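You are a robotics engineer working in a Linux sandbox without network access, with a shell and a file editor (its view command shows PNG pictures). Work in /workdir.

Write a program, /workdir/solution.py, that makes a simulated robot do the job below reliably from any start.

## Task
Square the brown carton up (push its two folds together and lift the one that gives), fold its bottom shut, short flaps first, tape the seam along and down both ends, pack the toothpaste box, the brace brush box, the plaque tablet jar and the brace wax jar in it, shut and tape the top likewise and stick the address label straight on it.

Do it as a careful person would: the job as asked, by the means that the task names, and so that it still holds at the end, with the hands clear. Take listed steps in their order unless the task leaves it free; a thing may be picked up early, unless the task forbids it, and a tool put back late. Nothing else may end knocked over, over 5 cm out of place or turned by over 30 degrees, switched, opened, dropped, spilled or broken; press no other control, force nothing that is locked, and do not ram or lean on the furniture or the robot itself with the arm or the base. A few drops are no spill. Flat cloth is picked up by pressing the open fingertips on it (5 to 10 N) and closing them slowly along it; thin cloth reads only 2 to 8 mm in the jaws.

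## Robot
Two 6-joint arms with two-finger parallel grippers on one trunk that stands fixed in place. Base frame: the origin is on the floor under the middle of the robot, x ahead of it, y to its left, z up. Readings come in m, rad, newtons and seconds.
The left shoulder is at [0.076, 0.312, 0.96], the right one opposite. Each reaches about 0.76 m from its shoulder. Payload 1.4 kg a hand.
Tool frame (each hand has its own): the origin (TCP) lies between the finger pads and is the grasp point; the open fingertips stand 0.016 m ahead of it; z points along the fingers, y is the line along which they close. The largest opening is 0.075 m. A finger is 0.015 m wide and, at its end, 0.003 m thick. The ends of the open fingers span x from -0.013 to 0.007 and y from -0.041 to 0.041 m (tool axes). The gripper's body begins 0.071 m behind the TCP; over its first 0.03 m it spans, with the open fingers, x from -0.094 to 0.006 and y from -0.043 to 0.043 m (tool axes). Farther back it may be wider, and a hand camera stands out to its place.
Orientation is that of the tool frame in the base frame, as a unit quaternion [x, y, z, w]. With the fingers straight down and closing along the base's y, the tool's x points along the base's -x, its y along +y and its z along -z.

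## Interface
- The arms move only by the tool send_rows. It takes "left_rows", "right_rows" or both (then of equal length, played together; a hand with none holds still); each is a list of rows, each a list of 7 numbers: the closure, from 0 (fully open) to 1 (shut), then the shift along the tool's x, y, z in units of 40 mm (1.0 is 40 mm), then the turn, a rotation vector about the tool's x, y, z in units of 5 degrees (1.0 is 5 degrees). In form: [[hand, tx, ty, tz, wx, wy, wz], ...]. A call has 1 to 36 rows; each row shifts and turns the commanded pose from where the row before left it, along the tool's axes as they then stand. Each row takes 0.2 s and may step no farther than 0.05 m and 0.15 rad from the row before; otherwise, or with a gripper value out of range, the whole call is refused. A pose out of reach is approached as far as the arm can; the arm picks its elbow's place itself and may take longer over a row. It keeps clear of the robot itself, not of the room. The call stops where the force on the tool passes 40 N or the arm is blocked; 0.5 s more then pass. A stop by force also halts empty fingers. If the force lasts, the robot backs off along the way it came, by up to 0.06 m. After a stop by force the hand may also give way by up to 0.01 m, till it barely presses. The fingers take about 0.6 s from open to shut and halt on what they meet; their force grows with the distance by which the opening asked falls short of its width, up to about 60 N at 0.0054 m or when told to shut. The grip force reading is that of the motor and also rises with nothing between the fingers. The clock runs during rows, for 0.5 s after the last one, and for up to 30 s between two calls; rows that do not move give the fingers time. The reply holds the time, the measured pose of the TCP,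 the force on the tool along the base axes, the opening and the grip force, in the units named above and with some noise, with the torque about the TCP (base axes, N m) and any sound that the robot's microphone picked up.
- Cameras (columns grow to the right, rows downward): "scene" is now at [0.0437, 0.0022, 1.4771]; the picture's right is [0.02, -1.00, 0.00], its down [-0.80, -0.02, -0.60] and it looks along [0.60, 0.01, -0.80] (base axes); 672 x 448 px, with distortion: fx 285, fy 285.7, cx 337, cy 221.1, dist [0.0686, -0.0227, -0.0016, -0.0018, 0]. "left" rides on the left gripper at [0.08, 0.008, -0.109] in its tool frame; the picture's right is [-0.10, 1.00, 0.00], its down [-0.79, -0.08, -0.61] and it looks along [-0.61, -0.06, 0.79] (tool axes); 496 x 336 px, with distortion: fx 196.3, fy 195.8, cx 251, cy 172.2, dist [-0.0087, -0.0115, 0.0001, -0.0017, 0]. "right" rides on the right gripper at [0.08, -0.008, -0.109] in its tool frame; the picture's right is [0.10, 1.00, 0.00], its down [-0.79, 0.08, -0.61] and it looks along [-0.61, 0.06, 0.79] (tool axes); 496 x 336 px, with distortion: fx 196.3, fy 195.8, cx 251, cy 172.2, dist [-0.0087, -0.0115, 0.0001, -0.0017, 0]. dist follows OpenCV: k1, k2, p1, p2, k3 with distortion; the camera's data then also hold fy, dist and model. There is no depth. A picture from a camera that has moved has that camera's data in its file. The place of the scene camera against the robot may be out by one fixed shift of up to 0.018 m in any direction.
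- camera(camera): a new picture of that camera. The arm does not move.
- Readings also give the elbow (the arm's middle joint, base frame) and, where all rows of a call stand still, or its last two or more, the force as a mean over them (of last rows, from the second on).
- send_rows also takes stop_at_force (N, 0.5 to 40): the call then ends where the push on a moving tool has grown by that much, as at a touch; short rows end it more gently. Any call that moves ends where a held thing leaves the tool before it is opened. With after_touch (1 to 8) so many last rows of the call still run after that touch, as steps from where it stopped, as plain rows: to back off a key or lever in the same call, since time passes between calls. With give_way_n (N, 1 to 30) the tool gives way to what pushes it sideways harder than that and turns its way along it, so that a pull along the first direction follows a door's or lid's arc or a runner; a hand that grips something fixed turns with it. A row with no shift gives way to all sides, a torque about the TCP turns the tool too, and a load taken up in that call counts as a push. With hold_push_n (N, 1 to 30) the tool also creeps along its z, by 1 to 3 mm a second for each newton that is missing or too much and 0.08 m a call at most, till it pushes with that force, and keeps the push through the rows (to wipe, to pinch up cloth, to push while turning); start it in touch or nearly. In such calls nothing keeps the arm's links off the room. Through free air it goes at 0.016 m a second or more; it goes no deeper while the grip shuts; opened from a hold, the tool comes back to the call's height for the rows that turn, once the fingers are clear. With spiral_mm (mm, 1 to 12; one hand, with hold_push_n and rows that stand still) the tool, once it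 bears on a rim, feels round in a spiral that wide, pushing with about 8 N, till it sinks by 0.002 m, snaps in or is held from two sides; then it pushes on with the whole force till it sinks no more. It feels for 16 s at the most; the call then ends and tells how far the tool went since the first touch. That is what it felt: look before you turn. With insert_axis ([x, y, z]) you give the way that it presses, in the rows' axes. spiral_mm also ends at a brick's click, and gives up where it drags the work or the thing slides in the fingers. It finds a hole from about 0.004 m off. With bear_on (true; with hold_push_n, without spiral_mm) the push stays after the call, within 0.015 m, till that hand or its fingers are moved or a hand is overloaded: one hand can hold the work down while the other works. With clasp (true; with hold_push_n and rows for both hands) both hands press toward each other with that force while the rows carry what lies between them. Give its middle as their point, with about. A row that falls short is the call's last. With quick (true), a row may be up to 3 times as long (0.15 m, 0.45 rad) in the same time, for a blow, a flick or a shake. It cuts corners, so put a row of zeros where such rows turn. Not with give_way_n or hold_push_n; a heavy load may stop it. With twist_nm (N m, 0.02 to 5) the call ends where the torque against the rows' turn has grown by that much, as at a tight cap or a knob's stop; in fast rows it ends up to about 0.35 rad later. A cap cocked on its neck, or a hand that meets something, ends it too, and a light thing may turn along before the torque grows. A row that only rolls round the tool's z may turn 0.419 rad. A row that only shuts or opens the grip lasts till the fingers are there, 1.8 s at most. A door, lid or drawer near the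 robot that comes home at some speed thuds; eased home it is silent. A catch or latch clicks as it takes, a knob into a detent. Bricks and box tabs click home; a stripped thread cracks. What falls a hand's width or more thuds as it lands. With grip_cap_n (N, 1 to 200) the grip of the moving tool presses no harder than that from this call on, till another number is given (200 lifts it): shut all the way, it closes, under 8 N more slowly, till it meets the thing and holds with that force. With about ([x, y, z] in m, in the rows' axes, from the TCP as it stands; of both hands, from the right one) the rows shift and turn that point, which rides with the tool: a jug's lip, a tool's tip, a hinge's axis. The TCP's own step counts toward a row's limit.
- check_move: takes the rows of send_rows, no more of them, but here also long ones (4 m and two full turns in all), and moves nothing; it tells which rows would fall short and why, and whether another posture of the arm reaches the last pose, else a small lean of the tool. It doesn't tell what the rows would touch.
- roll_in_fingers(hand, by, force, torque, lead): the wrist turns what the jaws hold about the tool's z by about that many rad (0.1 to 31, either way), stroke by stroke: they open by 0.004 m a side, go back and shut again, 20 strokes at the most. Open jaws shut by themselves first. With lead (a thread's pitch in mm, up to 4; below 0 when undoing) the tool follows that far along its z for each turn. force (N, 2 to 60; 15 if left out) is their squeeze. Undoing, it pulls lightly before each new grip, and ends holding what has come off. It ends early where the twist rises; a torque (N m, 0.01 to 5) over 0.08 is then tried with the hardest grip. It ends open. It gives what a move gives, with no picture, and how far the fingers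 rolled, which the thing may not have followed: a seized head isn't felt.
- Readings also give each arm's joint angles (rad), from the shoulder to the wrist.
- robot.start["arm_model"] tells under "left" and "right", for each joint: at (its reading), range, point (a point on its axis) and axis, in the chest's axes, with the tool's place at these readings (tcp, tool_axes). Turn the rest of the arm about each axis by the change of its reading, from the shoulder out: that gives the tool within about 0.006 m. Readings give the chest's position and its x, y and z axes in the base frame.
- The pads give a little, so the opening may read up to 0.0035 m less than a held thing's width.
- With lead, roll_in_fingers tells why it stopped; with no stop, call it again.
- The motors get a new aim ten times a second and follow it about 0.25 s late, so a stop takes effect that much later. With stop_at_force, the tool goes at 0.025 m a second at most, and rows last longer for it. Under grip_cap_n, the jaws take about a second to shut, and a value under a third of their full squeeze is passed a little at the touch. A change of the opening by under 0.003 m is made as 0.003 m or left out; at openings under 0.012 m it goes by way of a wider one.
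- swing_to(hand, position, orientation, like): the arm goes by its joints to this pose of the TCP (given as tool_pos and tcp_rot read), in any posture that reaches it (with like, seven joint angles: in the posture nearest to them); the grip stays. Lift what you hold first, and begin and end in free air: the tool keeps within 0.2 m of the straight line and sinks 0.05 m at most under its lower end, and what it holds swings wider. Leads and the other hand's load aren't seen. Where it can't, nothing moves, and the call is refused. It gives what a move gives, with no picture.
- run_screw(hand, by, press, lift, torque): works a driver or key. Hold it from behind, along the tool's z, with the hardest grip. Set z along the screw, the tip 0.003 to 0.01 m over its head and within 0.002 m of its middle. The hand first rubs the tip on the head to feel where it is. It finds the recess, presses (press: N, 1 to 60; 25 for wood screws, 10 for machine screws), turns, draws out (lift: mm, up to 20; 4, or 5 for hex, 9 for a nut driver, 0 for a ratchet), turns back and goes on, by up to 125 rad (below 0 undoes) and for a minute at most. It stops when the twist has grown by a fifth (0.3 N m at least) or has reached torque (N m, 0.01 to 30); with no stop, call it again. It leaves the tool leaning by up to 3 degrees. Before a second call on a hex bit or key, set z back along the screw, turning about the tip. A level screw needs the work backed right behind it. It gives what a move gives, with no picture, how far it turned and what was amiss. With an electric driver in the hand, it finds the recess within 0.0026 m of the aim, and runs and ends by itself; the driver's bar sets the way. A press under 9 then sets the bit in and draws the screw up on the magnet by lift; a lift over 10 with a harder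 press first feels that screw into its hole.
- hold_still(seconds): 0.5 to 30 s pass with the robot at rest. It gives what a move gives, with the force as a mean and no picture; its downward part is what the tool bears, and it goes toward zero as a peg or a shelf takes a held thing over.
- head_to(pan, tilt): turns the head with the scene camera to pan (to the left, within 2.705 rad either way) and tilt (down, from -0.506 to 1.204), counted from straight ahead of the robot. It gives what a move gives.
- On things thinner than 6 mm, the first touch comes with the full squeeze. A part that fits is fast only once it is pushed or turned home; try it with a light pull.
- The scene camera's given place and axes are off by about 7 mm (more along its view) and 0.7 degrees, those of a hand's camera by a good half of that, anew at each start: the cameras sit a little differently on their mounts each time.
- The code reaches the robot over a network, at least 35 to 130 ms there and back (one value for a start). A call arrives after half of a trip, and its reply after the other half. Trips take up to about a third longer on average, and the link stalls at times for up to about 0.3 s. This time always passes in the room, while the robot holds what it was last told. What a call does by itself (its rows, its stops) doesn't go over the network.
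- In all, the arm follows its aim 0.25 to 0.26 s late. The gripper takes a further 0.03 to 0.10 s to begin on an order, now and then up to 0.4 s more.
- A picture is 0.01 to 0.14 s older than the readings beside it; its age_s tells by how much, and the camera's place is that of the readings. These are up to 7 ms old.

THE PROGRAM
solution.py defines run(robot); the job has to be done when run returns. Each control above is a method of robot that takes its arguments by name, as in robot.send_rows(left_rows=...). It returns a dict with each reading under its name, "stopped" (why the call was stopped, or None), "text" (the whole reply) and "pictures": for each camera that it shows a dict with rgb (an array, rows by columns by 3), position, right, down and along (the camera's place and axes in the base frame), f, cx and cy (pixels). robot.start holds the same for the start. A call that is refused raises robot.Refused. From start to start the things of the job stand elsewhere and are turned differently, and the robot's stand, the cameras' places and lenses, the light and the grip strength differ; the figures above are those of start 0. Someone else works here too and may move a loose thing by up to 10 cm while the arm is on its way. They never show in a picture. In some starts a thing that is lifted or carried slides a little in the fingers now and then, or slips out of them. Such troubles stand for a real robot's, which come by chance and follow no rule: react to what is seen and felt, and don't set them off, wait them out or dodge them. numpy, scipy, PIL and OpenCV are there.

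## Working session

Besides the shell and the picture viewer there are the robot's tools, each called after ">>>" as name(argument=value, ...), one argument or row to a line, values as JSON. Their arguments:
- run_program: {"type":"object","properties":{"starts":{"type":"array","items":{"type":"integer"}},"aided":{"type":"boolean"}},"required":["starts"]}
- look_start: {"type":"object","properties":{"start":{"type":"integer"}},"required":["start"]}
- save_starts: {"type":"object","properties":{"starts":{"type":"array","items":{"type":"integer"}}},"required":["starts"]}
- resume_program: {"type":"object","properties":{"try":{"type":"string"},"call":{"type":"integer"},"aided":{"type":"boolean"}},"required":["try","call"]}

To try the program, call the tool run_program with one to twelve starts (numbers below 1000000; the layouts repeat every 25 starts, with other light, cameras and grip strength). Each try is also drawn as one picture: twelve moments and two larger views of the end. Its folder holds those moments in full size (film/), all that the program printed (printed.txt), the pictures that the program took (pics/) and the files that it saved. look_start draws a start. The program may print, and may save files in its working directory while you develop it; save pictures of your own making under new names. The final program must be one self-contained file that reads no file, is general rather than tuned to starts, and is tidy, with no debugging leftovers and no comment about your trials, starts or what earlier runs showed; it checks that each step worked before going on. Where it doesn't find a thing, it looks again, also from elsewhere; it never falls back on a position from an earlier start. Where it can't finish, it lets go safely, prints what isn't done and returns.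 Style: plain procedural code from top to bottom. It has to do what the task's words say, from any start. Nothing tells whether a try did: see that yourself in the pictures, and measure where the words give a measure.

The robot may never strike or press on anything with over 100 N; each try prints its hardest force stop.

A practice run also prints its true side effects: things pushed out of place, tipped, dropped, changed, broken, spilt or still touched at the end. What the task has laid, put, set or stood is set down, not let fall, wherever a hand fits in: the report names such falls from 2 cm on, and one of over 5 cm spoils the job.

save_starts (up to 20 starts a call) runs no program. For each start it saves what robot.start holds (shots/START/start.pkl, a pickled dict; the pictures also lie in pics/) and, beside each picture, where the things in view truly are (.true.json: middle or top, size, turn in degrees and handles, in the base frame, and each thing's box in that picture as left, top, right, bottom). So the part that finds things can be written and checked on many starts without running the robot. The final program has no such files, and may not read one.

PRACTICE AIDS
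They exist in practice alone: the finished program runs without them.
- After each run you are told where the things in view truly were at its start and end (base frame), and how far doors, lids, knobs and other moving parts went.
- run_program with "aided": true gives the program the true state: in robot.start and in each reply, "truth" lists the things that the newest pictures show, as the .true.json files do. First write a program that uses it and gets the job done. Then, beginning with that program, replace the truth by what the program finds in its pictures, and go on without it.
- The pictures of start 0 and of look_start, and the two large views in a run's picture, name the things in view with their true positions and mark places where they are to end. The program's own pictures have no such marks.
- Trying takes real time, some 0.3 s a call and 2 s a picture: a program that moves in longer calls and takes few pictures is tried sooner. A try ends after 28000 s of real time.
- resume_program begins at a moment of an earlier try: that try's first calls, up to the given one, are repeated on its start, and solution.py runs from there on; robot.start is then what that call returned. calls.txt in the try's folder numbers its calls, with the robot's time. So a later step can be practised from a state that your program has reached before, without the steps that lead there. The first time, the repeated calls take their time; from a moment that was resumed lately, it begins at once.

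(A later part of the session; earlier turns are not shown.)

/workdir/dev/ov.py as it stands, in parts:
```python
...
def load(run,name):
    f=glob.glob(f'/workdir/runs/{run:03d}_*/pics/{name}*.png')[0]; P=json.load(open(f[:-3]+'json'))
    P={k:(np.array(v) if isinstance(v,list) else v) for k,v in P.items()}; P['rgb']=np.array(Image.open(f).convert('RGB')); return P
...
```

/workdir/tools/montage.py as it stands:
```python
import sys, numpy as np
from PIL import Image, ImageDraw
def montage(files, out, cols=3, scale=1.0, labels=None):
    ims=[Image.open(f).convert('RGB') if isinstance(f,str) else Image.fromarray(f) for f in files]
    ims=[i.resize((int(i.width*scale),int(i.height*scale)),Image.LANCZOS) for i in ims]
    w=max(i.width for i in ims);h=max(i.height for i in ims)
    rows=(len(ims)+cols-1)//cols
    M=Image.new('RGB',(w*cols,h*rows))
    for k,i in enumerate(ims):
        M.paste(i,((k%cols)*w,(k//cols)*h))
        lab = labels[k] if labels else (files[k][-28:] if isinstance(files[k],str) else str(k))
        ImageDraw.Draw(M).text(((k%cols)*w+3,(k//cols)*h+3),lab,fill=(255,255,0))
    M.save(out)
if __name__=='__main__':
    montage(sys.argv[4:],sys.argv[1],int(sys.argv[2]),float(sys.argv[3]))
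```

```bash
cd /workdir && cat dev/steps.py
```

```text
TABLE = 0.74
def flat_truth():
    pic("scene"); t = S.truth["brown carton"]; c = V(*t["centre"]); c[2] = TABLE
    return c, t["yaw"] + 90
def take_gun(g, yaw, reverse):
    G = rz(yaw)
    S.gp = V(-0.045 if reverse else -0.085, -0.018, -0.002); S.gR = rot([0,1,0], -20) @ DOWN @ rz(180*reverse)
    h = g + G @ S.gp; R = G @ S.gR; o = g + G @ ROLLER
    swing(right=(h + V(0,0,0.1), R, 0.3)); go(right=(h, R), dp=0.015); go(right=(None, None, 1), wait=3, grip_cap_n=200); show("grip", "right")
    go(right=[gun_cmd(o + V(0,0,0.01), G), gun_cmd(o + V(0,0,0.05), G)], dp=0.015); S.gun = (o + V(0,0,0.05), G, V(0,0,0))
def lay_gun(g, yaw):
    G = rz(yaw); o = g + G @ ROLLER
    go(right=[gun_cmd(o + V(0,0,0.05), G), gun_cmd(o + V(0,0,0.015), G)], dp=0.03)
    go(right=gun_cmd(o + V(0,0,-0.002), G, w=0), dp=0.005); go(right=(None, None, 0.3), wait=2)
    p, R = S.cmd["right"]; go(right=(p + V(0,0,0.1), R))
def drag_flat(c, yaw, c2, yaw2):
    P = {"left": V(0, 0.04, 0.01), "right": V(0, -0.17, 0.012)}; R = {"left": lean(-45, 15), "right": lean(20, 15)}
    a = {s: c + rz(yaw) @ P[s] for s in SIDES}; b = {s: c2 + rz(yaw2) @ P[s] for s in SIDES}
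    swing(**{s: at(s, a[s] + V(0,0,0.12), R[s], g=1) for s in SIDES})
    go(**{s: at(s, a[s] + V(0,0,0.025), R[s]) for s in SIDES})
    go(**{s: [at(s, a[s] - V(0,0,0.003), R[s]), at(s, a[s], R[s], (0,0,-4))] for s in SIDES}, dp=0.005)
    goal = {s: tipat(s) + b[s] - a[s] for s in SIDES}
    for _ in range(3):
        go(**{s: at(s, b[s], R[s], (0,0,-4)) for s in SIDES}, dp=0.012)
        lag = {s: (goal[s] - tipat(s)) * V(1,1,0) for s in SIDES}; print("drag lag", [np.round(lag[s]*1000) for s in SIDES])
        if max(np.linalg.norm(v) for v in lag.values()) < 0.004: break
        b = {s: b[s] + lag[s] for s in SIDES}
    go(**{s: at(s, tipat(s), R[s], (0,0,-2)) for s in SIDES}, dp=0.012)
    go(**{s: at(s, tipat(s) + V(0,0,0.06), R[s]) for s in SIDES}, dp=0.02)
def square(c, yaw, x, hold=0):
    G = rz(yaw); W = lambda *v: c + G @ V(*v); loc = lambda s: G.T @ (tipat(s) - c)
    RL = G @ lean(-90, 28, -90); RR = G @ lean(90, 18, 90); w = 0.015; zc = 0.0032
    L = lambda F, N=18: at("left", W(x, 0.108, 0.002), RL, G @ V(0, -F, -N))
    swing(left=at("left", W(x, 0.112, 0.07), RL, g=1), right=at("right", W(x, -0.262, 0.08), RR, g=1 - w/0.075))
    go(left=at("left", W(x, 0.11, 0.02), RL), right=at("right", W(x, -0.262, 0.02), RR), dp=0.02)
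    go(left=at("left", W(x, 0.108, 0.002), RL, RL[:,2]*4), right=at("right", W(x, -0.262, zc - 0.002), RR, RR[:,2]*3), dp=0.005)
    go(left=L(0), dp=0.005); z = loc("right")[2]; print("table", loc("left"), loc("right"))
    go(right=at("right", W(x, -0.232, zc - 0.002), RR, G @ V(0,3,-3)), dp=0.005); y = loc("right")[1]
    def rep(tag): tr(f"{tag} {np.round(loc('left')*1000).astype(int)}{np.round(loc('right')*1000).astype(int)}")
    rep("contact"); y = loc("left")[1] - 0.34
    def arc(th, F, N=0, ln=18, H=0):
        a = np.radians(th); d = V(0, 0.14*(1-np.cos(a)), 0.14*np.sin(a) - 0.005); u = unit(V(0,0.34,0) - d)
        return at("right", W(*(V(x,y,z) + d)), G @ lean(90, ln, 90), G @ (u*F + V(0,H,-N)))
    go(left=L(4), right=arc(2, 7, 2), dp=0.005); rep("2"); y = loc("right")[1]
    go(left=L(5), right=arc(8, 7), dp=0.005)
    go(left=L(12), right=arc(10, 18), dp=0.01, dr=0.04); rep("10")
    go(right=arc(20, 17), dp=0.006, dr=0.04); rep("20")
    go(left=L(7), right=[arc(26, 14), arc(32, 11), arc(45, 8)], dp=0.01, dr=0.04); rep("45")
    go(left=L(4, 14), right=[arc(58, 6, 0, 22), arc(70, 5, 0, 26), arc(80, 4.5, 0, 30), arc(90, 4.5, 0, 30), arc(95, 4, 3, 30)], dp=0.012, dr=0.04); rep("95")
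    go(left=[at("left", W(x, 0.13, 0.04), RL), at("left", W(x, 0.25, 0.12), RL), at("left", W(x, 0.33, 0.2), G@lean(-90,10,-90))], dp=0.03)
    go(right=[arc(105, 0, 5, 30, 1)] + [arc(t, 0, 3, 30) for t in (115, 125, 133, 139)], dp=0.012); rep("139")
    def off(): go(right=[arc(t, 0, 1, 30) for t in (130, 120, 110, 100)] + [at("right", W(x, -0.075, 0.16), G @ lean(90, 30, 90)), at("right", W(x, -0.085, 0.19), G @ lean(90, 35, 90))], dp=0.015); tr("free")
    off()
def pinchR(al, bend=0):
    a = np.radians(al)
    return rot([0,1,0], bend) @ frame_zx(V(np.cos(a), -np.sin(a), 0), V(np.sin(a), np.cos(a), 0))
def walls(*keys):
    pic("scene")
    for t in S.last["truth"]:
        if t["name"].startswith("brown") and (not keys or any(k in t["name"] for k in keys)): print("  ", t["name"][13:], t.get("centre", t.get("top")), t.get("now"), t.get("yaw"), t.get("tilt"))
def stand_up(roof, yaw, b2, yaw2, al=35, bend=30, foot=0.1205):
    """roof: centre of the wall on top; b2: foot centre after"""
    G = rz(yaw); P = V(-0.095, 0.01, 0); p0 = roof + G @ P; R0 = G @ pinchR(al, bend)
    swing(left=at("left", p0 + G @ V(-0.05, 0.02, 0.06), R0, g=0.25))
    go(left=[at("left", p0 + G @ V(-0.04, 0.015, -0.005), R0), at("left", p0 + V(0,0,-0.005), R0)], dp=0.015); tr("in")
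    go(left=at("left", p0 + V(0.004,0,0.025), R0, g=1), dp=0.004, grip_cap_n=20); tr("pinched"); show("", "left")
    c0 = roof - V(0,0,0.0715)
    def pose(f, up=0.012, over=0):
        a = np.pi/2*f; B = rz(yaw + (yaw2-yaw)*f); c = c0 + (b2 - c0)*f; c[2] = TABLE + foot*np.sin(a) + 0.0735*np.cos(a) + up
        return at("left", c + B @ rot([0,1,0], 90*f) @ (P + V(0,0,0.0715)), B @ pinchR(al, max(bend, 90*f + over)))
    go(left=[pose(f) for f in (0.1,0.2,0.33,0.5)], dp=0.015, dr=0.1); tr("half")
    go(left=[pose(f, 0.02, 8) for f in (0.65,0.8,1)], dp=0.015, dr=0.1); tr("hang"); walls("wall")
    go(left=pose(1, -0.002), dp=0.005, dr=0.04); tr("down")
    p, R = S.cmd["left"]; go(left=(p, R, 0.3), wait=4); go(left=(p - R[:,2]*0.07, R), dp=0.02); tr("free")
def box_truth():
    pic("scene"); t = S.truth["brown carton inside"]; f = S.truth["brown carton"]
    yaw = f["yaw"] + 90
    if "brown carton left wall" in [x["name"] for x in S.last["truth"]]:
        c = V(*S.truth["brown carton left wall"]["centre"]) - rz(yaw) @ V(0, 0.1, 0)
    else: c = V(*t["top"])
    c[2] = TABLE
    return c, yaw
def stroke_R(yaw, az, ln, sd, roll): return rz(yaw + az + 180) @ rot([1,0,0], sd) @ rot([0,1,0], -ln) @ DOWN @ rz(roll)
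def flap_pt(c, yaw, az, half, zc, a, side=0, r=0.05, off=0.005):
    a = np.radians(a); out = rz(yaw + az) @ V(1,0,0); n = out*np.cos(a) + V(0,0,np.sin(a)); e = -out*np.sin(a) + V(0,0,np.cos(a))
    return V(c[0], c[1], zc) + out*half + rz(yaw + az) @ V(0, side, 0) + e*r + n*off, n
def break_pair(c, yaw, zc, half, cfg, first, F):
    """cfg: side -> (azimuth of the wall, R, offset along the hinge)"""
    def pose(s, a, r, F=0, off=0.005, up=0, H=0):
        az, R, sd = cfg[s]; p, n = flap_pt(c, yaw, az, half, zc, a, sd, r, off)
        return at(s, p + V(0,0,up), R, -n*F - rz(yaw + az) @ V(H,0,0), 1)
    def rep(tag):
        m = lambda s: np.round(rz(yaw + cfg[s][0]).T @ (tipat(s) - V(c[0], c[1], zc))*1000).astype(int)
        tr(f"{tag} {m('left')}{m('right')}")
    A = first; B = "left" if A == "right" else "right"; cs = lambda a: np.cos(np.radians(a))
    swing(**{A: pose(A, 0, 0.057, 0, 0.035, 0.05), B: pose(B, 0, 0.057, 0, 0.035, 0.05)})
    go(**{A: pose(A, 0, 0.057, 0, 0.025), B: pose(B, 0, 0.022, 0, 0.025)}, dp=0.02)
    for a0 in (0, 35):
        way = [(0, 0), (12, F), (25, F), (45, 0.75*F), (65, 0.6*F)]
        go(**{A: [pose(A, a, 0.057, f) for a, f in way[:3]], B: [pose(B, a0, 0.022, H=f*cs(a)) for a, f in way[:3]]}, dp=0.005); rep("25")
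        go(**{A: [pose(A, a, 0.057, f) for a, f in way[3:]], B: [pose(B, a0, 0.022, H=f*cs(a)) for a, f in way[3:]]}, dp=0.005); rep("65")
        if a0 == 0: go(**{A: [pose(A, 50, 0.055), pose(A, 35, 0.05, 0, 0.008), pose(A, 35, 0.022, 0, 0.012)], B: [pose(B, 0, 0.022), pose(B, 0, 0.03, 0, 0.015), pose(B, 0, 0.057, 0, 0.015)]}, dp=0.01); rep("swap")
        else: go(**{A: [pose(A, 55, 0.052, 2)], B: [pose(B, 35, 0.022, 0, 0.008), pose(B, 35, 0.052, 0, 0.01), pose(B, 55, 0.052, 2)]}, dp=0.008); rep("both")
        A, B = B, A
    return pose
def seam_R(yaw, sd=30, ln=0): return rz(yaw + 270) @ rot([1,0,0], -ln) @ rot([0,1,0], -sd) @ DOWN

def gun_now():
    t = gun_truth(); return V(*t["centre"]) + rz(t["yaw"]) @ V(0.0, 0.0, 0), t["yaw"]
def gun_state(c, yaw, zc, tag=""):
    p, Gf = gun_at(); B = rz(yaw); d = B.T @ (p - V(c[0], c[1], zc)); t = B[:, 1]
    b = np.degrees(np.arctan2(-Gf[:,0] @ t, -Gf[2,0])); F = B.T @ (force("right") + V(0,0,4))
    print(f"[{S.n}] {tag} vuz={np.round(d*1000).astype(int)} b={b:.0f} F={np.round(F,1)} w={S.last['right_gripper_width']:.4f}", S.last.get("sound") or "")
def drag_top(c, yaw, c2, yaw2, z, F=2):
    P = {"left": V(0, 0.065, z), "right": V(0, -0.065, z)}; R = {"left": lean(-45, 35, -45), "right": lean(35, 35, 45)}
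    spot = lambda s, f: V(*(c + (c2 - c)*f)[:2], 0) + rz(yaw + (yaw2 - yaw)*f) @ P[s]
    swing(**{s: at(s, spot(s, 0) + V(0,0,0.08), R[s], g=1) for s in SIDES})
    go(**{s: at(s, spot(s, 0) + V(0,0,0.02), R[s]) for s in SIDES})
    go(**{s: [at(s, spot(s, 0) - V(0,0,0.003), R[s]), at(s, spot(s, 0), R[s], (0,0,-F))] for s in SIDES}, dp=0.005); tr("on top")
    off = {s: tipat(s) - spot(s, 0) for s in SIDES}; lag = {s: V(0,0,0) for s in SIDES}
    for f in (0.25, 0.5, 0.75, 1, 1, 1):
        go(**{s: at(s, spot(s, f) + lag[s], R[s], (0,0,-F)) for s in SIDES}, dp=0.008)
        e = {s: (spot(s, f) + off[s] - tipat(s)) * V(1,1,0) for s in SIDES}; lag = {s: lag[s] + 0.8*e[s] for s in SIDES}
        tr(f"turn {f} {[np.round(1000*e[s][:2]).tolist() for s in SIDES]}")
        if f == 1 and max(np.linalg.norm(v) for v in e.values()) < 0.004: break
    go(**{s: at(s, tipat(s), R[s], (0,0,-1)) for s in SIDES}, dp=0.012)
    go(**{s: at(s, tipat(s) + V(0,0,0.05), R[s]) for s in SIDES}, dp=0.02); tr("left alone")
def flip(c, yaw, F=7, pv=-0.04, ph=0.078):
    B = rz(yaw); sg = {"left": 1, "right": -1}; R = {s: lean(yaw - sg[s]*73, 65, -sg[s]*90) for s in SIDES}
    def pose(v, z, f=0, out=0): return {s: at(s, c + B @ V(v, sg[s]*(0.102 + out), z), R[s], B @ V(0, -sg[s]*f, -0.4*(f > 3)), 1) for s in SIDES}
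    def way(L): return {s: [pose(*a)[s] for a in L] for s in SIDES}
    def rep(tag): tr(f"{tag} {[np.round(1000*B.T@(tipat(s)-c)).astype(int).tolist() for s in SIDES]}")
    swing(**pose(pv, 0.22, 0, 0.06)); go(**way([(pv, ph + 0.03, 0, 0.03), (pv, ph, 0, 0.025)]), dp=0.02)
    go(**way([(pv, ph, 0, -0.004), (pv, ph, F)]), dp=0.004); rep("clasp")
    for v, z in ((pv + 0.01, 0.11), (pv + 0.02, 0.135), (pv + 0.01, 0.16), (-0.065, 0.165)):
        go(**pose(v, z, F), dp=0.006); rep("up")
    r = np.hypot(0.07 - pv, 0.174 - ph); a1 = np.degrees(np.arctan2(0.07 - pv, 0.174 - ph))
    for a in (5, 20, 35, a1):
        go(**pose(-0.07 + r*np.sin(np.radians(a)), r*np.cos(np.radians(a)) - 0.003, F), dp=0.006); rep("over")
    go(**way([(-pv, 0.174 - ph, 0), (-pv, 0.174 - ph, 0, 0.03)]), dp=0.006); rep("free")
    go(**pose(-pv, 0.2, 0, 0.07))
def tumble(c, yaw, F=7, pv=-0.035, ph=0.11, ln=83, az=72):
    B = rz(yaw); sg = {"left": 1, "right": -1}; R = {s: lean(yaw - sg[s]*az, ln, -sg[s]*90) for s in SIDES}
    def pose(v, z, f=0, out=0): return {s: at(s, c + B @ V(v, sg[s]*(0.102 + out), z), R[s], B @ V(0, -sg[s]*f, 0), 1) for s in SIDES}
    def way(L): return {s: [pose(*a)[s] for a in L] for s in SIDES}
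    def rep(tag): tr(f"{tag} {[np.round(1000*B.T@(tipat(s)-c)).astype(int).tolist() for s in SIDES]}")
    swing(**pose(pv, 0.2, 0, 0.05)); go(**way([(pv, ph + 0.03, 0, 0.03), (pv, ph, 0, 0.025)]), dp=0.02)
    go(**way([(pv, ph, 0, -0.004), (pv, ph, F)]), dp=0.004); rep("clasp")
    r = np.hypot(0.07 - pv, ph); a0 = np.degrees(np.arctan2(0.07 - pv, ph))
    for v, z in ((pv + 0.01, ph + 0.02), (pv + 0.02, ph + 0.04), (pv + 0.02, r + 0.015), (pv, r + 0.02), (pv - 0.02, r + 0.02)):
        go(**pose(v, z, F), dp=0.006); rep("up")
    for v, z in ((pv - 0.01, 0.14), (pv, 0.07 - pv - 0.003)):
        go(**pose(v, z, F), dp=0.006); rep("down")
    go(**way([(pv, 0.07 - pv, 0), (pv, 0.07 - pv, 0, 0.03)]), dp=0.006); rep("free")
    go(**pose(pv, 0.2, 0, 0.07))
def pR(yaw, cam, lam, mu): return rz(yaw + cam + 180) @ rot([0,1,0], -lam) @ DOWN @ rot([1,0,0], mu)
def things(*keys):
    pic("scene")
    for t in S.last["truth"]:
        if any(k in t["name"] for k in keys): print("  ", t["name"], np.round(1000*V(*t.get("centre", t.get("top")))).astype(int), t.get("yaw"), t.get("tilt"))
def pack(name, c, yaw, cam, v, u, z, lam, mu, w, h, pick_cam, pick_mu, shift=0, depth=0.014):
    t = S.truth[name]; p = V(*t["centre"]) + V(0, shift, 0); R = pR(0, pick_cam, lam, pick_mu); top = p[2] + h/2
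    g = 1 - min(0.075, w + 0.025)/0.075; p[2] = top - depth
    ax = rz(60) @ V(1,0,0)
    best = lambda pt, R: max(((min(margin("left", *tip(pt, rot(ax, -a) @ R))[0], 12) - a*0.01, a) for a in range(0, 45, 5)))[1]
    lean_at = lambda pt, R: rot(ax, -best(pt, R)) @ R
    over = V(min(p[0], 0.5), p[1], TABLE + 0.2); over = at("left", over, lean_at(over, R))
    swing(left=[over, at("left", p - R[:,2]*0.03 + V(0,0,0.05), R, g=g)]); pic("left")
    go(left=[at("left", p - R[:,2]*0.03, R), at("left", p, R)], dp=0.015); pic("left")
    go(left=(None, None, 1), wait=6, grip_cap_n=15); show(name[:6], "left")
    go(left=at("left", p + V(0,0,0.06), R), dp=0.02); pic("left")
    R2 = pR(yaw, cam, lam, mu); q = c + rz(yaw) @ V(v, u, z - 0.016)
    hi = V(q[0], q[1], TABLE + 0.205)
    swing(left=[over, at("left", hi, lean_at(hi, R2))]); pic("left")
    way = [V(q[0], q[1], TABLE + zz) for zz in (0.16, 0.12, 0.09, 0.07)]
    go(left=[at("left", x, lean_at(x, R2)) for x in way], dp=0.015); pic("left"); show("in", "left")
    if np.linalg.norm(meas("left")[0] - S.cmd["left"][0]) > 0.015: raise SystemExit("blocked")
    go(left=at("left", q, R2), dp=0.005); show("down", "left"); things(name)
    go(left=(None, None, 1 - (S.last["left_gripper_width"] + 0.01)/0.075), wait=3)
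    go(left=[at("left", x, lean_at(x, R2)) for x in way[::-1] + [hi]], dp=0.02); things(name); carton_truth(); pic("left")
def short_flaps(c, yaw, zc):
    az = {"left": 90, "right": 270}
    break_pair(c, yaw, zc, 0.1, {s: (az[s], stroke_R(yaw, az[s], 50, 0, 0), 0) for s in SIDES}, "right", 6.5)
    def pose(s, a, F=0, off=0.005, up=0):
        ln = np.interp(a, [55, 90, 115, 135, 150], [50, 40, 35, 28, 21])
        p, n = flap_pt(c, yaw, az[s], 0.1, zc, a, 0, 0.048, off); return at(s, p + V(0,0,up), stroke_R(yaw, az[s], ln, 0, 0), -n*F, 1)
    U = rz(yaw + 90); m = lambda s: np.round(U.T @ (tipat(s) - V(c[0], c[1], zc))*1000).astype(int)
    go(**{s: [pose(s, a, 3) for a in (70, 85, 100, 120)] for s in SIDES}, dp=0.006); tr(f"120 {m('left')}{m('right')}")
    for a in (135, 145, 150):
        go(**{s: pose(s, a, 4.5) for s in SIDES}, dp=0.004); tr(f"{a} {m('left')}{m('right')}")
    go(**{s: [pose(s, x, 0) for x in (140, 120, 100, 80)] + [pose(s, 70, 0, 0.02, 0.08)] for s in SIDES}, dp=0.01); tr("free")
def pinch_turn(c, yaw, zc, c2, yaw2, sv=-1, al=45, u=0.01):
    def pose(f, up=0, g=None):
        B = rz(yaw + (yaw2 - yaw)*f); b = c + (c2 - c)*f
        return at("left", V(b[0], b[1], zc + 0.042 + up) + B @ V(sv*0.0715, u, 0), B @ pinchR(al, 90), g=g)
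    swing(left=pose(0, 0.07, 0.3)); pic("left"); go(left=pose(0), dp=0.015)
    go(left=(None, None, 1), wait=6, grip_cap_n=25); tr("pinched")
    go(left=[pose(f, 0.003) for f in (0.25, 0.5, 0.75, 1)], dp=0.012, dr=0.07); tr("turned"); pic("left")
    go(left=(None, None, 0.4), wait=3); go(left=pose(1, 0.07), dp=0.02); tr("free")
def long_flaps(c, yaw, zc):
    RL = seam_R(yaw); RR = stroke_R(yaw, 180, 50, 0, -90); cfg = {"left": (0, RL, 0.04), "right": (180, RR, -0.04)}
    pose = break_pair(c, yaw, zc, 0.07, cfg, "left", 9)
    go(**{s: [pose(s, 75, 0.05, 5), pose(s, 90, 0.045, 9, 0.0)] for s in SIDES}, dp=0.005); tr("both down")
    go(**{s: [pose(s, 70, 0.04, 0, 0.01), pose(s, 50, 0.04, 0, 0.02), pose(s, 50, 0.04, 0, 0.04, 0.04)] for s in SIDES}, dp=0.01)
def heard(r): return "".join(l for l in r["text"].split("\n") if "heard" in l)
```

```bash
cd /workdir && cat runs/060_start1/printed.txt | cut -c1-220 && ls runs/060_start1 runs/060_start1/pics | head -60 && cat dev/e1.py
```

```text
[404] 25 [50 43 60][ 65 -40  31] [3 8 3][-4 -6  0] BTF=7 FBF=90 FTF=14 LTF=85 LW=88 RBF=90 RTF=87 RW=88 |[478  59 792] -31 90
[406] 65 [45 44 42][ 72 -39  24] [1 5 6][-1 -3  1] BTF=3 FBF=90 FTF=21 LTF=86 LW=88 RBF=90 RTF=87 RW=88 |[475  57 792] -30 90
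[408] swap [68 40 34][ 83 -41  56] [-2  1  0][0 0 0] BTF=2 FBF=90 FTF=8 LTF=84 LW=88 RBF=90 RTF=87 RW=88 |[471  53 792] -28 90
[410] 25 [49 40 29][ 38 -41  68] [3 6 1][-2 -4  3] BTF=35 FTF=15 LTF=84 LW=88 RBF=90 RTF=87 RW=88 |[469  56 792] -27 90
[412] 65 [55 41 30][ 13 -44  34] [2 1 2][-2 -1  4] BTF=70 FBF=90 FTF=13 LTF=88 LW=88 RBF=90 RTF=89 RW=88 |[469  56 792] -27 90
[414] both [44 39 46][ 18 -42  46] [-1  4  3][-1  0  3] BTF=60 FBF=90 FTF=17 LTF=87 LW=88 RBF=90 RTF=88 RW=88 |[469  56 792] -27 90
[416] both down [0 3 9][-3 -2 12] BTF=90 FBF=90 FTF=21 LTF=90 LW=88 RBF=90 RTF=90 RW=88 |[458  49 792] -23 90
[419] free [0 1 0][1 0 0] BTF=50 |[457  43 792] -24 90
(np.float64(38.99799781967101), 'J6')
[425] grip | r p=[ 0.356 -0.384  0.77 ] e=[1 1 3] r=[-0.4 -0.5  0.1] F=[0.5 1.  1.4] w=0.0218
{'name': 'red tape gun', 'centre': [0.349, -0.337, 0.815], 'size': [0.307, 0.125, 0.058], 'yaw': 79.0, 'tilt': 0, 'foot_top_z': [0.786, 0.844], 'handles': [[0.348, -0.432, 0.815]]}
runs/060_start1:
calls.txt
film
film.png
gunpic.pkl
pics
printed.txt
snap.pkl
solution.py

runs/060_start1/pics:
477_scene.json
477_scene.png
481_scene.json
481_scene.png
483_scene.json
483_scene.png
485_scene.json
485_scene.png
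487_scene.json
487_scene.png
489_scene.json
489_scene.png
491_scene.json
491_scene.png
493_scene.json
493_scene.png
496_scene.json
496_scene.png
497_scene.json
497_scene.png
499_right.json
499_right.png
504_scene.json
504_scene.png
def run(robot):
    begin(robot); S.log=[]; S.misses=0
    c=S.c; yaw=S.yaw; zc=0.8445
    long_flaps(c-V(0.005,0.004,0),yaw,zc)
    swing(**REST); tr("free")
    g,gy=gun_now()
    p,R=max((look_at(g+rz(gy)@V(0.11,-0.02,0.16),g+rz(gy)@V(0.11,-0.02,0),"right",rz(a)@V(1,0,0)) for a in range(0,360,20)),key=lambda x:margin("right",*x)[0]); 
    p,R=max((peek(g+rz(gy)@V(0.10,-0.02,0.2),g+rz(gy)@V(0.11,-0.02,0),"right",rz(a)@V(1,0,0)) for a in range(0,360,20)),key=lambda x:margin("right",*x)[0]); print(margin("right",p,R))
    swing(right=(p,R,0)); pic("right","gunpic")
    take_gun(g,gy,True); print(gun_truth())
```

```bash
cd /workdir && python3 tools/last.py -k right -s 2 && cat tools/last.py tools/mk.py
```

```text
/workdir/runs/060_start1 1
import sys,glob,os
sys.path.insert(0,'/workdir/tools')
from montage import montage
import argparse
ap=argparse.ArgumentParser();ap.add_argument('-r',default=None);ap.add_argument('-c',type=int,default=3);ap.add_argument('-s',type=float,default=1.0)
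ap.add_argument('-k',default='');ap.add_argument('-a',type=int,default=0);ap.add_argument('-b',type=int,default=999);ap.add_argument('--crop',default=None);ap.add_argument('--film',action='store_true');ap.add_argument('-o',default='/workdir/tmp/m.png')
ap.add_argument('-i',default=None)
a=ap.parse_args()
runs=sorted(glob.glob('/workdir/runs/*'),key=lambda p:int(os.path.basename(p).split('_')[0]))
run=runs[-1] if a.r is None else [r for r in runs if int(os.path.basename(r).split('_')[0])==int(a.r)][0]
fs=sorted(glob.glob(run+('/film/*' if a.film else '/pics/*')+a.k+'*.png'),key=lambda p:int(os.path.basename(p).split('_')[0]))
if not a.film: fs=[f for f in fs if not os.path.basename(f).startswith('000')]
fs=fs[a.a:a.b]
if a.i: fs=[fs[int(i)] for i in a.i.split(',')]
from PIL import Image;import numpy as np
ims=[]
for f in fs:
    im=Image.open(f).convert('RGB')
    if a.crop and ('scene' in f or a.film or a.k): im=im.crop(tuple(map(int,a.crop.split(','))))
    ims.append(np.array(im))
montage(ims,a.o,a.c,a.s,[os.path.basename(f)[:-4] for f in fs]);print(run,len(fs))
import sys,glob,base64,zlib,os,pickle
# mk.py exp.py [run ckname|call]
os.chdir('/workdir')
src=open('dev/lib0.py').read()+'\n'
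src+='MODEL = %r\n'%pickle.load(open('shots/0/start.pkl','rb'))['arm_model']
if len(sys.argv)>2:
    d=glob.glob(f'runs/{int(sys.argv[2]):03d}_*')[0]
    if sys.argv[3].isdigit(): blob=pickle.load(open(d+'/snap.pkl','rb'))[int(sys.argv[3])]; n=sys.argv[3]
    else:
        f=glob.glob(f'{d}/**/ck_{sys.argv[3]}_*.pkl',recursive=True)[0]; blob=open(f,'rb').read(); n=f.split('_')[-1][:-4]
    src+='BLOB = %r\n'%base64.b64encode(zlib.compress(blob))
    print('resume',d,n)
src+=open('dev/steps.py').read()+open(sys.argv[1]).read().replace('def run(robot)','def main(robot)')
src+='\ndef run(robot):\n    try: main(robot)\n    finally: dump()\n'
open('solution.py','w').write(src)
```

View /workdir/tmp/m.png

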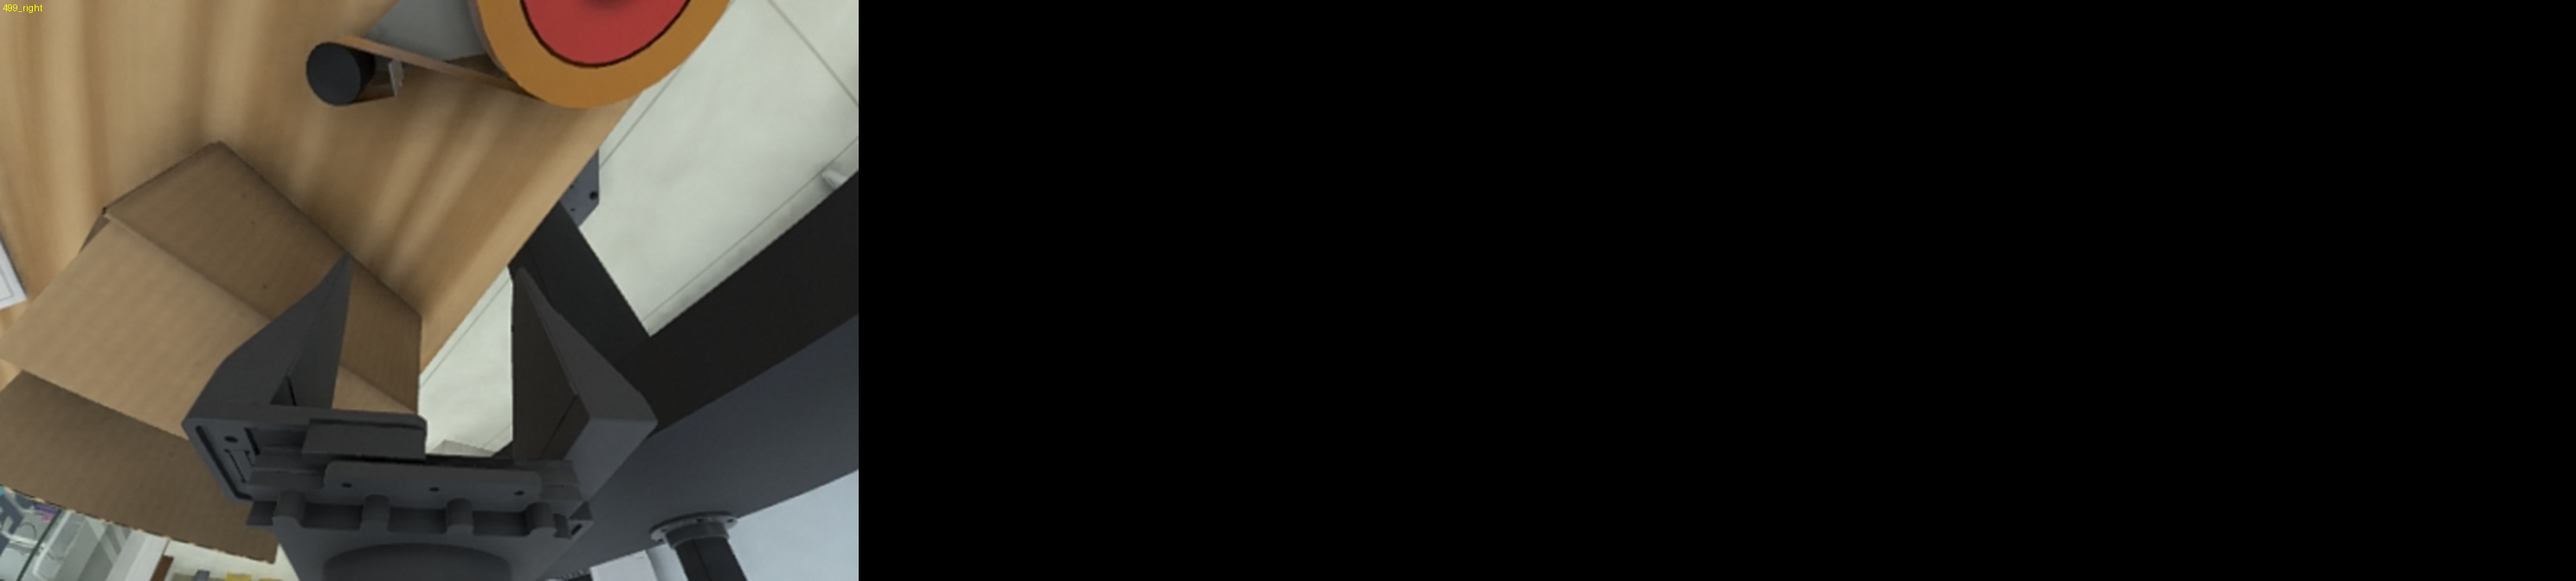

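View /workdir/runs/060_start1/film.png

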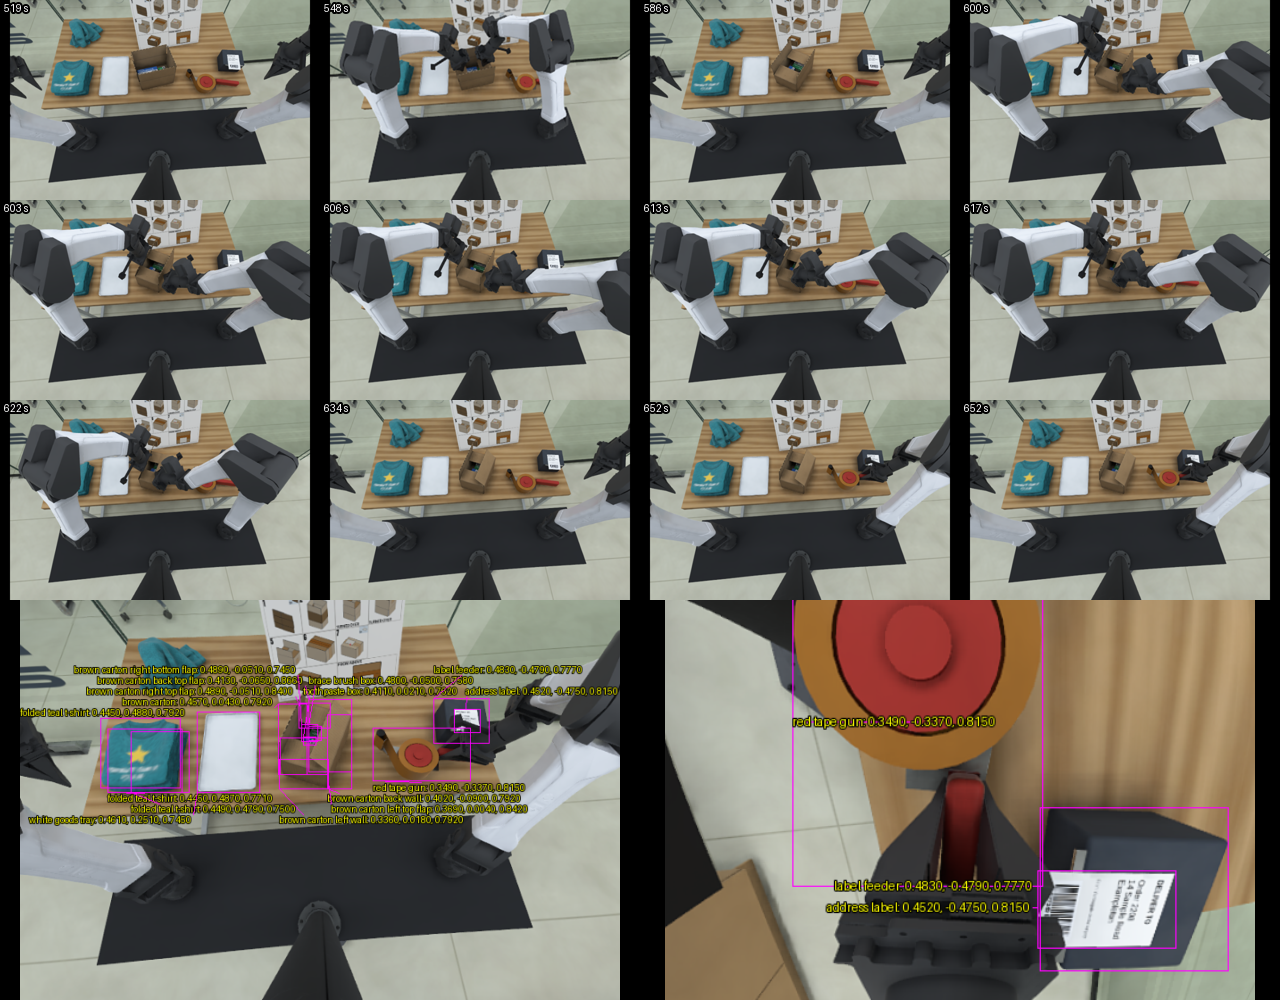

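```bash
cd /workdir && cat dev/geom.py | head -60; cat dev/off.py | head -40; python3 - <<'E'
import pickle,numpy as np
r=pickle.load(open('runs/060_start1/gunpic.pkl','rb'))
P=r['pictures']['right']
print({k:(v if k!='rgb' else v.shape) for k,v in P.items()})
for t in r['truth']: 
    if 'gun' in t['name']: print(t)
from PIL import Image
im=Image.fromarray(P['rgb']).crop((160,0,330,90)).resize((170*8,90*8),Image.LANCZOS); im.save('tmp/m.png')
E
```

```text
import numpy as np, cv2
from scipy.spatial.transform import Rotation as Rot
def project(P, X):
    X=np.atleast_2d(X); C=np.array([P["right"],P["down"],P["along"]])
    q=(X-P["position"])@C.T; x,y=q[:,0]/q[:,2],q[:,1]/q[:,2]
    k1,k2,p1,p2,k3=P["dist"]; r=x*x+y*y; s=1+k1*r+k2*r*r+k3*r**3
    return np.c_[P["cx"]+P["f"]*(x*s+2*p1*x*y+p2*(r+2*x*x)),P["cy"]+P["fy"]*(y*s+p1*(r+2*y*y)+2*p2*x*y)]
def rect(z,x0,x1,y0,y1): return [(x0,y0,z),(x1,y0,z),(x1,y1,z),(x0,y1,z)]
def ring(z,cx,r,n=10): return [(cx+r*np.cos(a),r*np.sin(a),z) for a in np.linspace(0,2*np.pi,n,endpoint=False)]
def hand_parts(w,side):
    """list of lofts (lists of rings) in tool frame"""
    parts=[]
    for s in (1,-1):
        parts.append([rect(z,x0,x1,s*(w/2),s*(w/2+t)) for z,x0,x1,t in [(0.016,-0.008,0.005,0.003),(-0.005,-0.02,0.006,0.007),(-0.03,-0.04,0.006,0.017),(-0.05,-0.065,0.006,0.025),(-0.058,-0.088,0.006,0.026),(-0.072,-0.088,0.006,0.026)]])
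    parts.append([rect(z,-0.094,0.006,-0.046,0.046) for z in (-0.066,-0.09)])
    parts.append([ring(z,-0.044,0.03) for z in (-0.09,-0.13,-0.17,-0.2)])
    s=1 if side=="left" else -1
    parts.append([rect(z,0.075,0.105,0.008*s-0.013,0.008*s+0.013) for z in (-0.102,-0.135)])
    parts.append([[(x,0.008*s*f+a,-0.125+b) for a,b in((-.004,-.004),(.004,-.004),(.004,.004),(-.004,.004))] for x,f in((-0.015,0),(0.08,1))])
    return [np.array(p) for p in parts]
def edges(parts):
    E=[]
    for L in parts:
        for r in L: E+=[(r[i],r[(i+1)%len(r)]) for i in range(len(r))]
        for a,b in zip(L[:-1],L[1:]): E+=list(zip(a,b))
    return np.array(E)
import sys,pickle
sys.path.insert(0,'/workdir/dev')
from lib0 import *
S.model=pickle.load(open('/workdir/shots/0/start.pkl','rb'))['arm_model']
np.set_printoptions(precision=3,suppress=True,linewidth=200)
def feas(side,p,R,q0=None):
    """returns (ok, q, min margin deg, reason)"""
    best=None
    seeds=[q0] if q0 is not None else []
    az=np.arctan2(p[1]-(0.3 if side=='left' else -0.3),p[0]-0.06)
    seeds+=[V(az,0.4,1.6,0.8,1.57,0),V(az,0.2,1.2,0,1.57,1.5),V(az,0.2,1.2,0,1.57,-1.5)]
    for q in seeds:
        q,e=ik(side,p,R,q)
        L=limits(side); m=np.minimum(q-L[:,0],L[:,1]-q)
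        sc=-e*1000 if e>1e-3 else np.degrees(m.min())
        if best is None or sc>best[0]: best=(sc,q,e,int(np.argmin(m)))
        if e<1e-3: break
    sc,q,e,j=best
    if e>1e-3: return False,q,sc,f"J{j+1}"
    _,_,pts,_=fk(side,q); cam=p+R@V(0.088,0,-0.118); j4=pts[3]
    if (cam[0]<0.18 and cam[2]<0.88) or (j4[0]<0.21 and j4[2]<0.92) or (j4[0]<0.17 and j4[2]<0.96): return False,q,-1,"body"
    return True,q,sc,f"J{j+1}"
def gunframe(psi,beta):
    t=rz(psi)@V(1,0,0); z=V(0,0,1); b=np.radians(beta)
    X=-z*np.cos(b)-t*np.sin(b); Y=-t*np.cos(b)+z*np.sin(b)
    return np.column_stack([X,Y,np.cross(X,Y)])
def gunhand(roller,Gf,lam,flip,gx):
    return roller+Gf@V(gx-0.141,0.032,0), Gf@rot([0,1,0],-lam)@DOWN@rz(flip)
{'position': array([ 0.3884, -0.2432,  0.9716]), 'right': array([-0.9063, -0.421 , -0.0364]), 'down': array([-0.3462,  0.6901,  0.6355]), 'along': array([-0.2424,  0.5885, -0.7713]), 'f': 196.3, 'cx': 251.0, 'cy': 172.2, 'fy': 195.8, 'dist': array([-0.0087, -0.0115,  0.0001, -0.0017,  0.    ]), 'model': 'radial', 'age_s': 0.019, 'rgb': (336, 496, 3)}
{'name': 'red tape gun', 'centre': [0.347, -0.337, 0.769], 'size': [0.307, 0.125, 0.058], 'yaw': 77.0, 'tilt': 0, 'foot_top_z': [0.74, 0.798], 'handles': [[0.342, -0.432, 0.769]]}
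```

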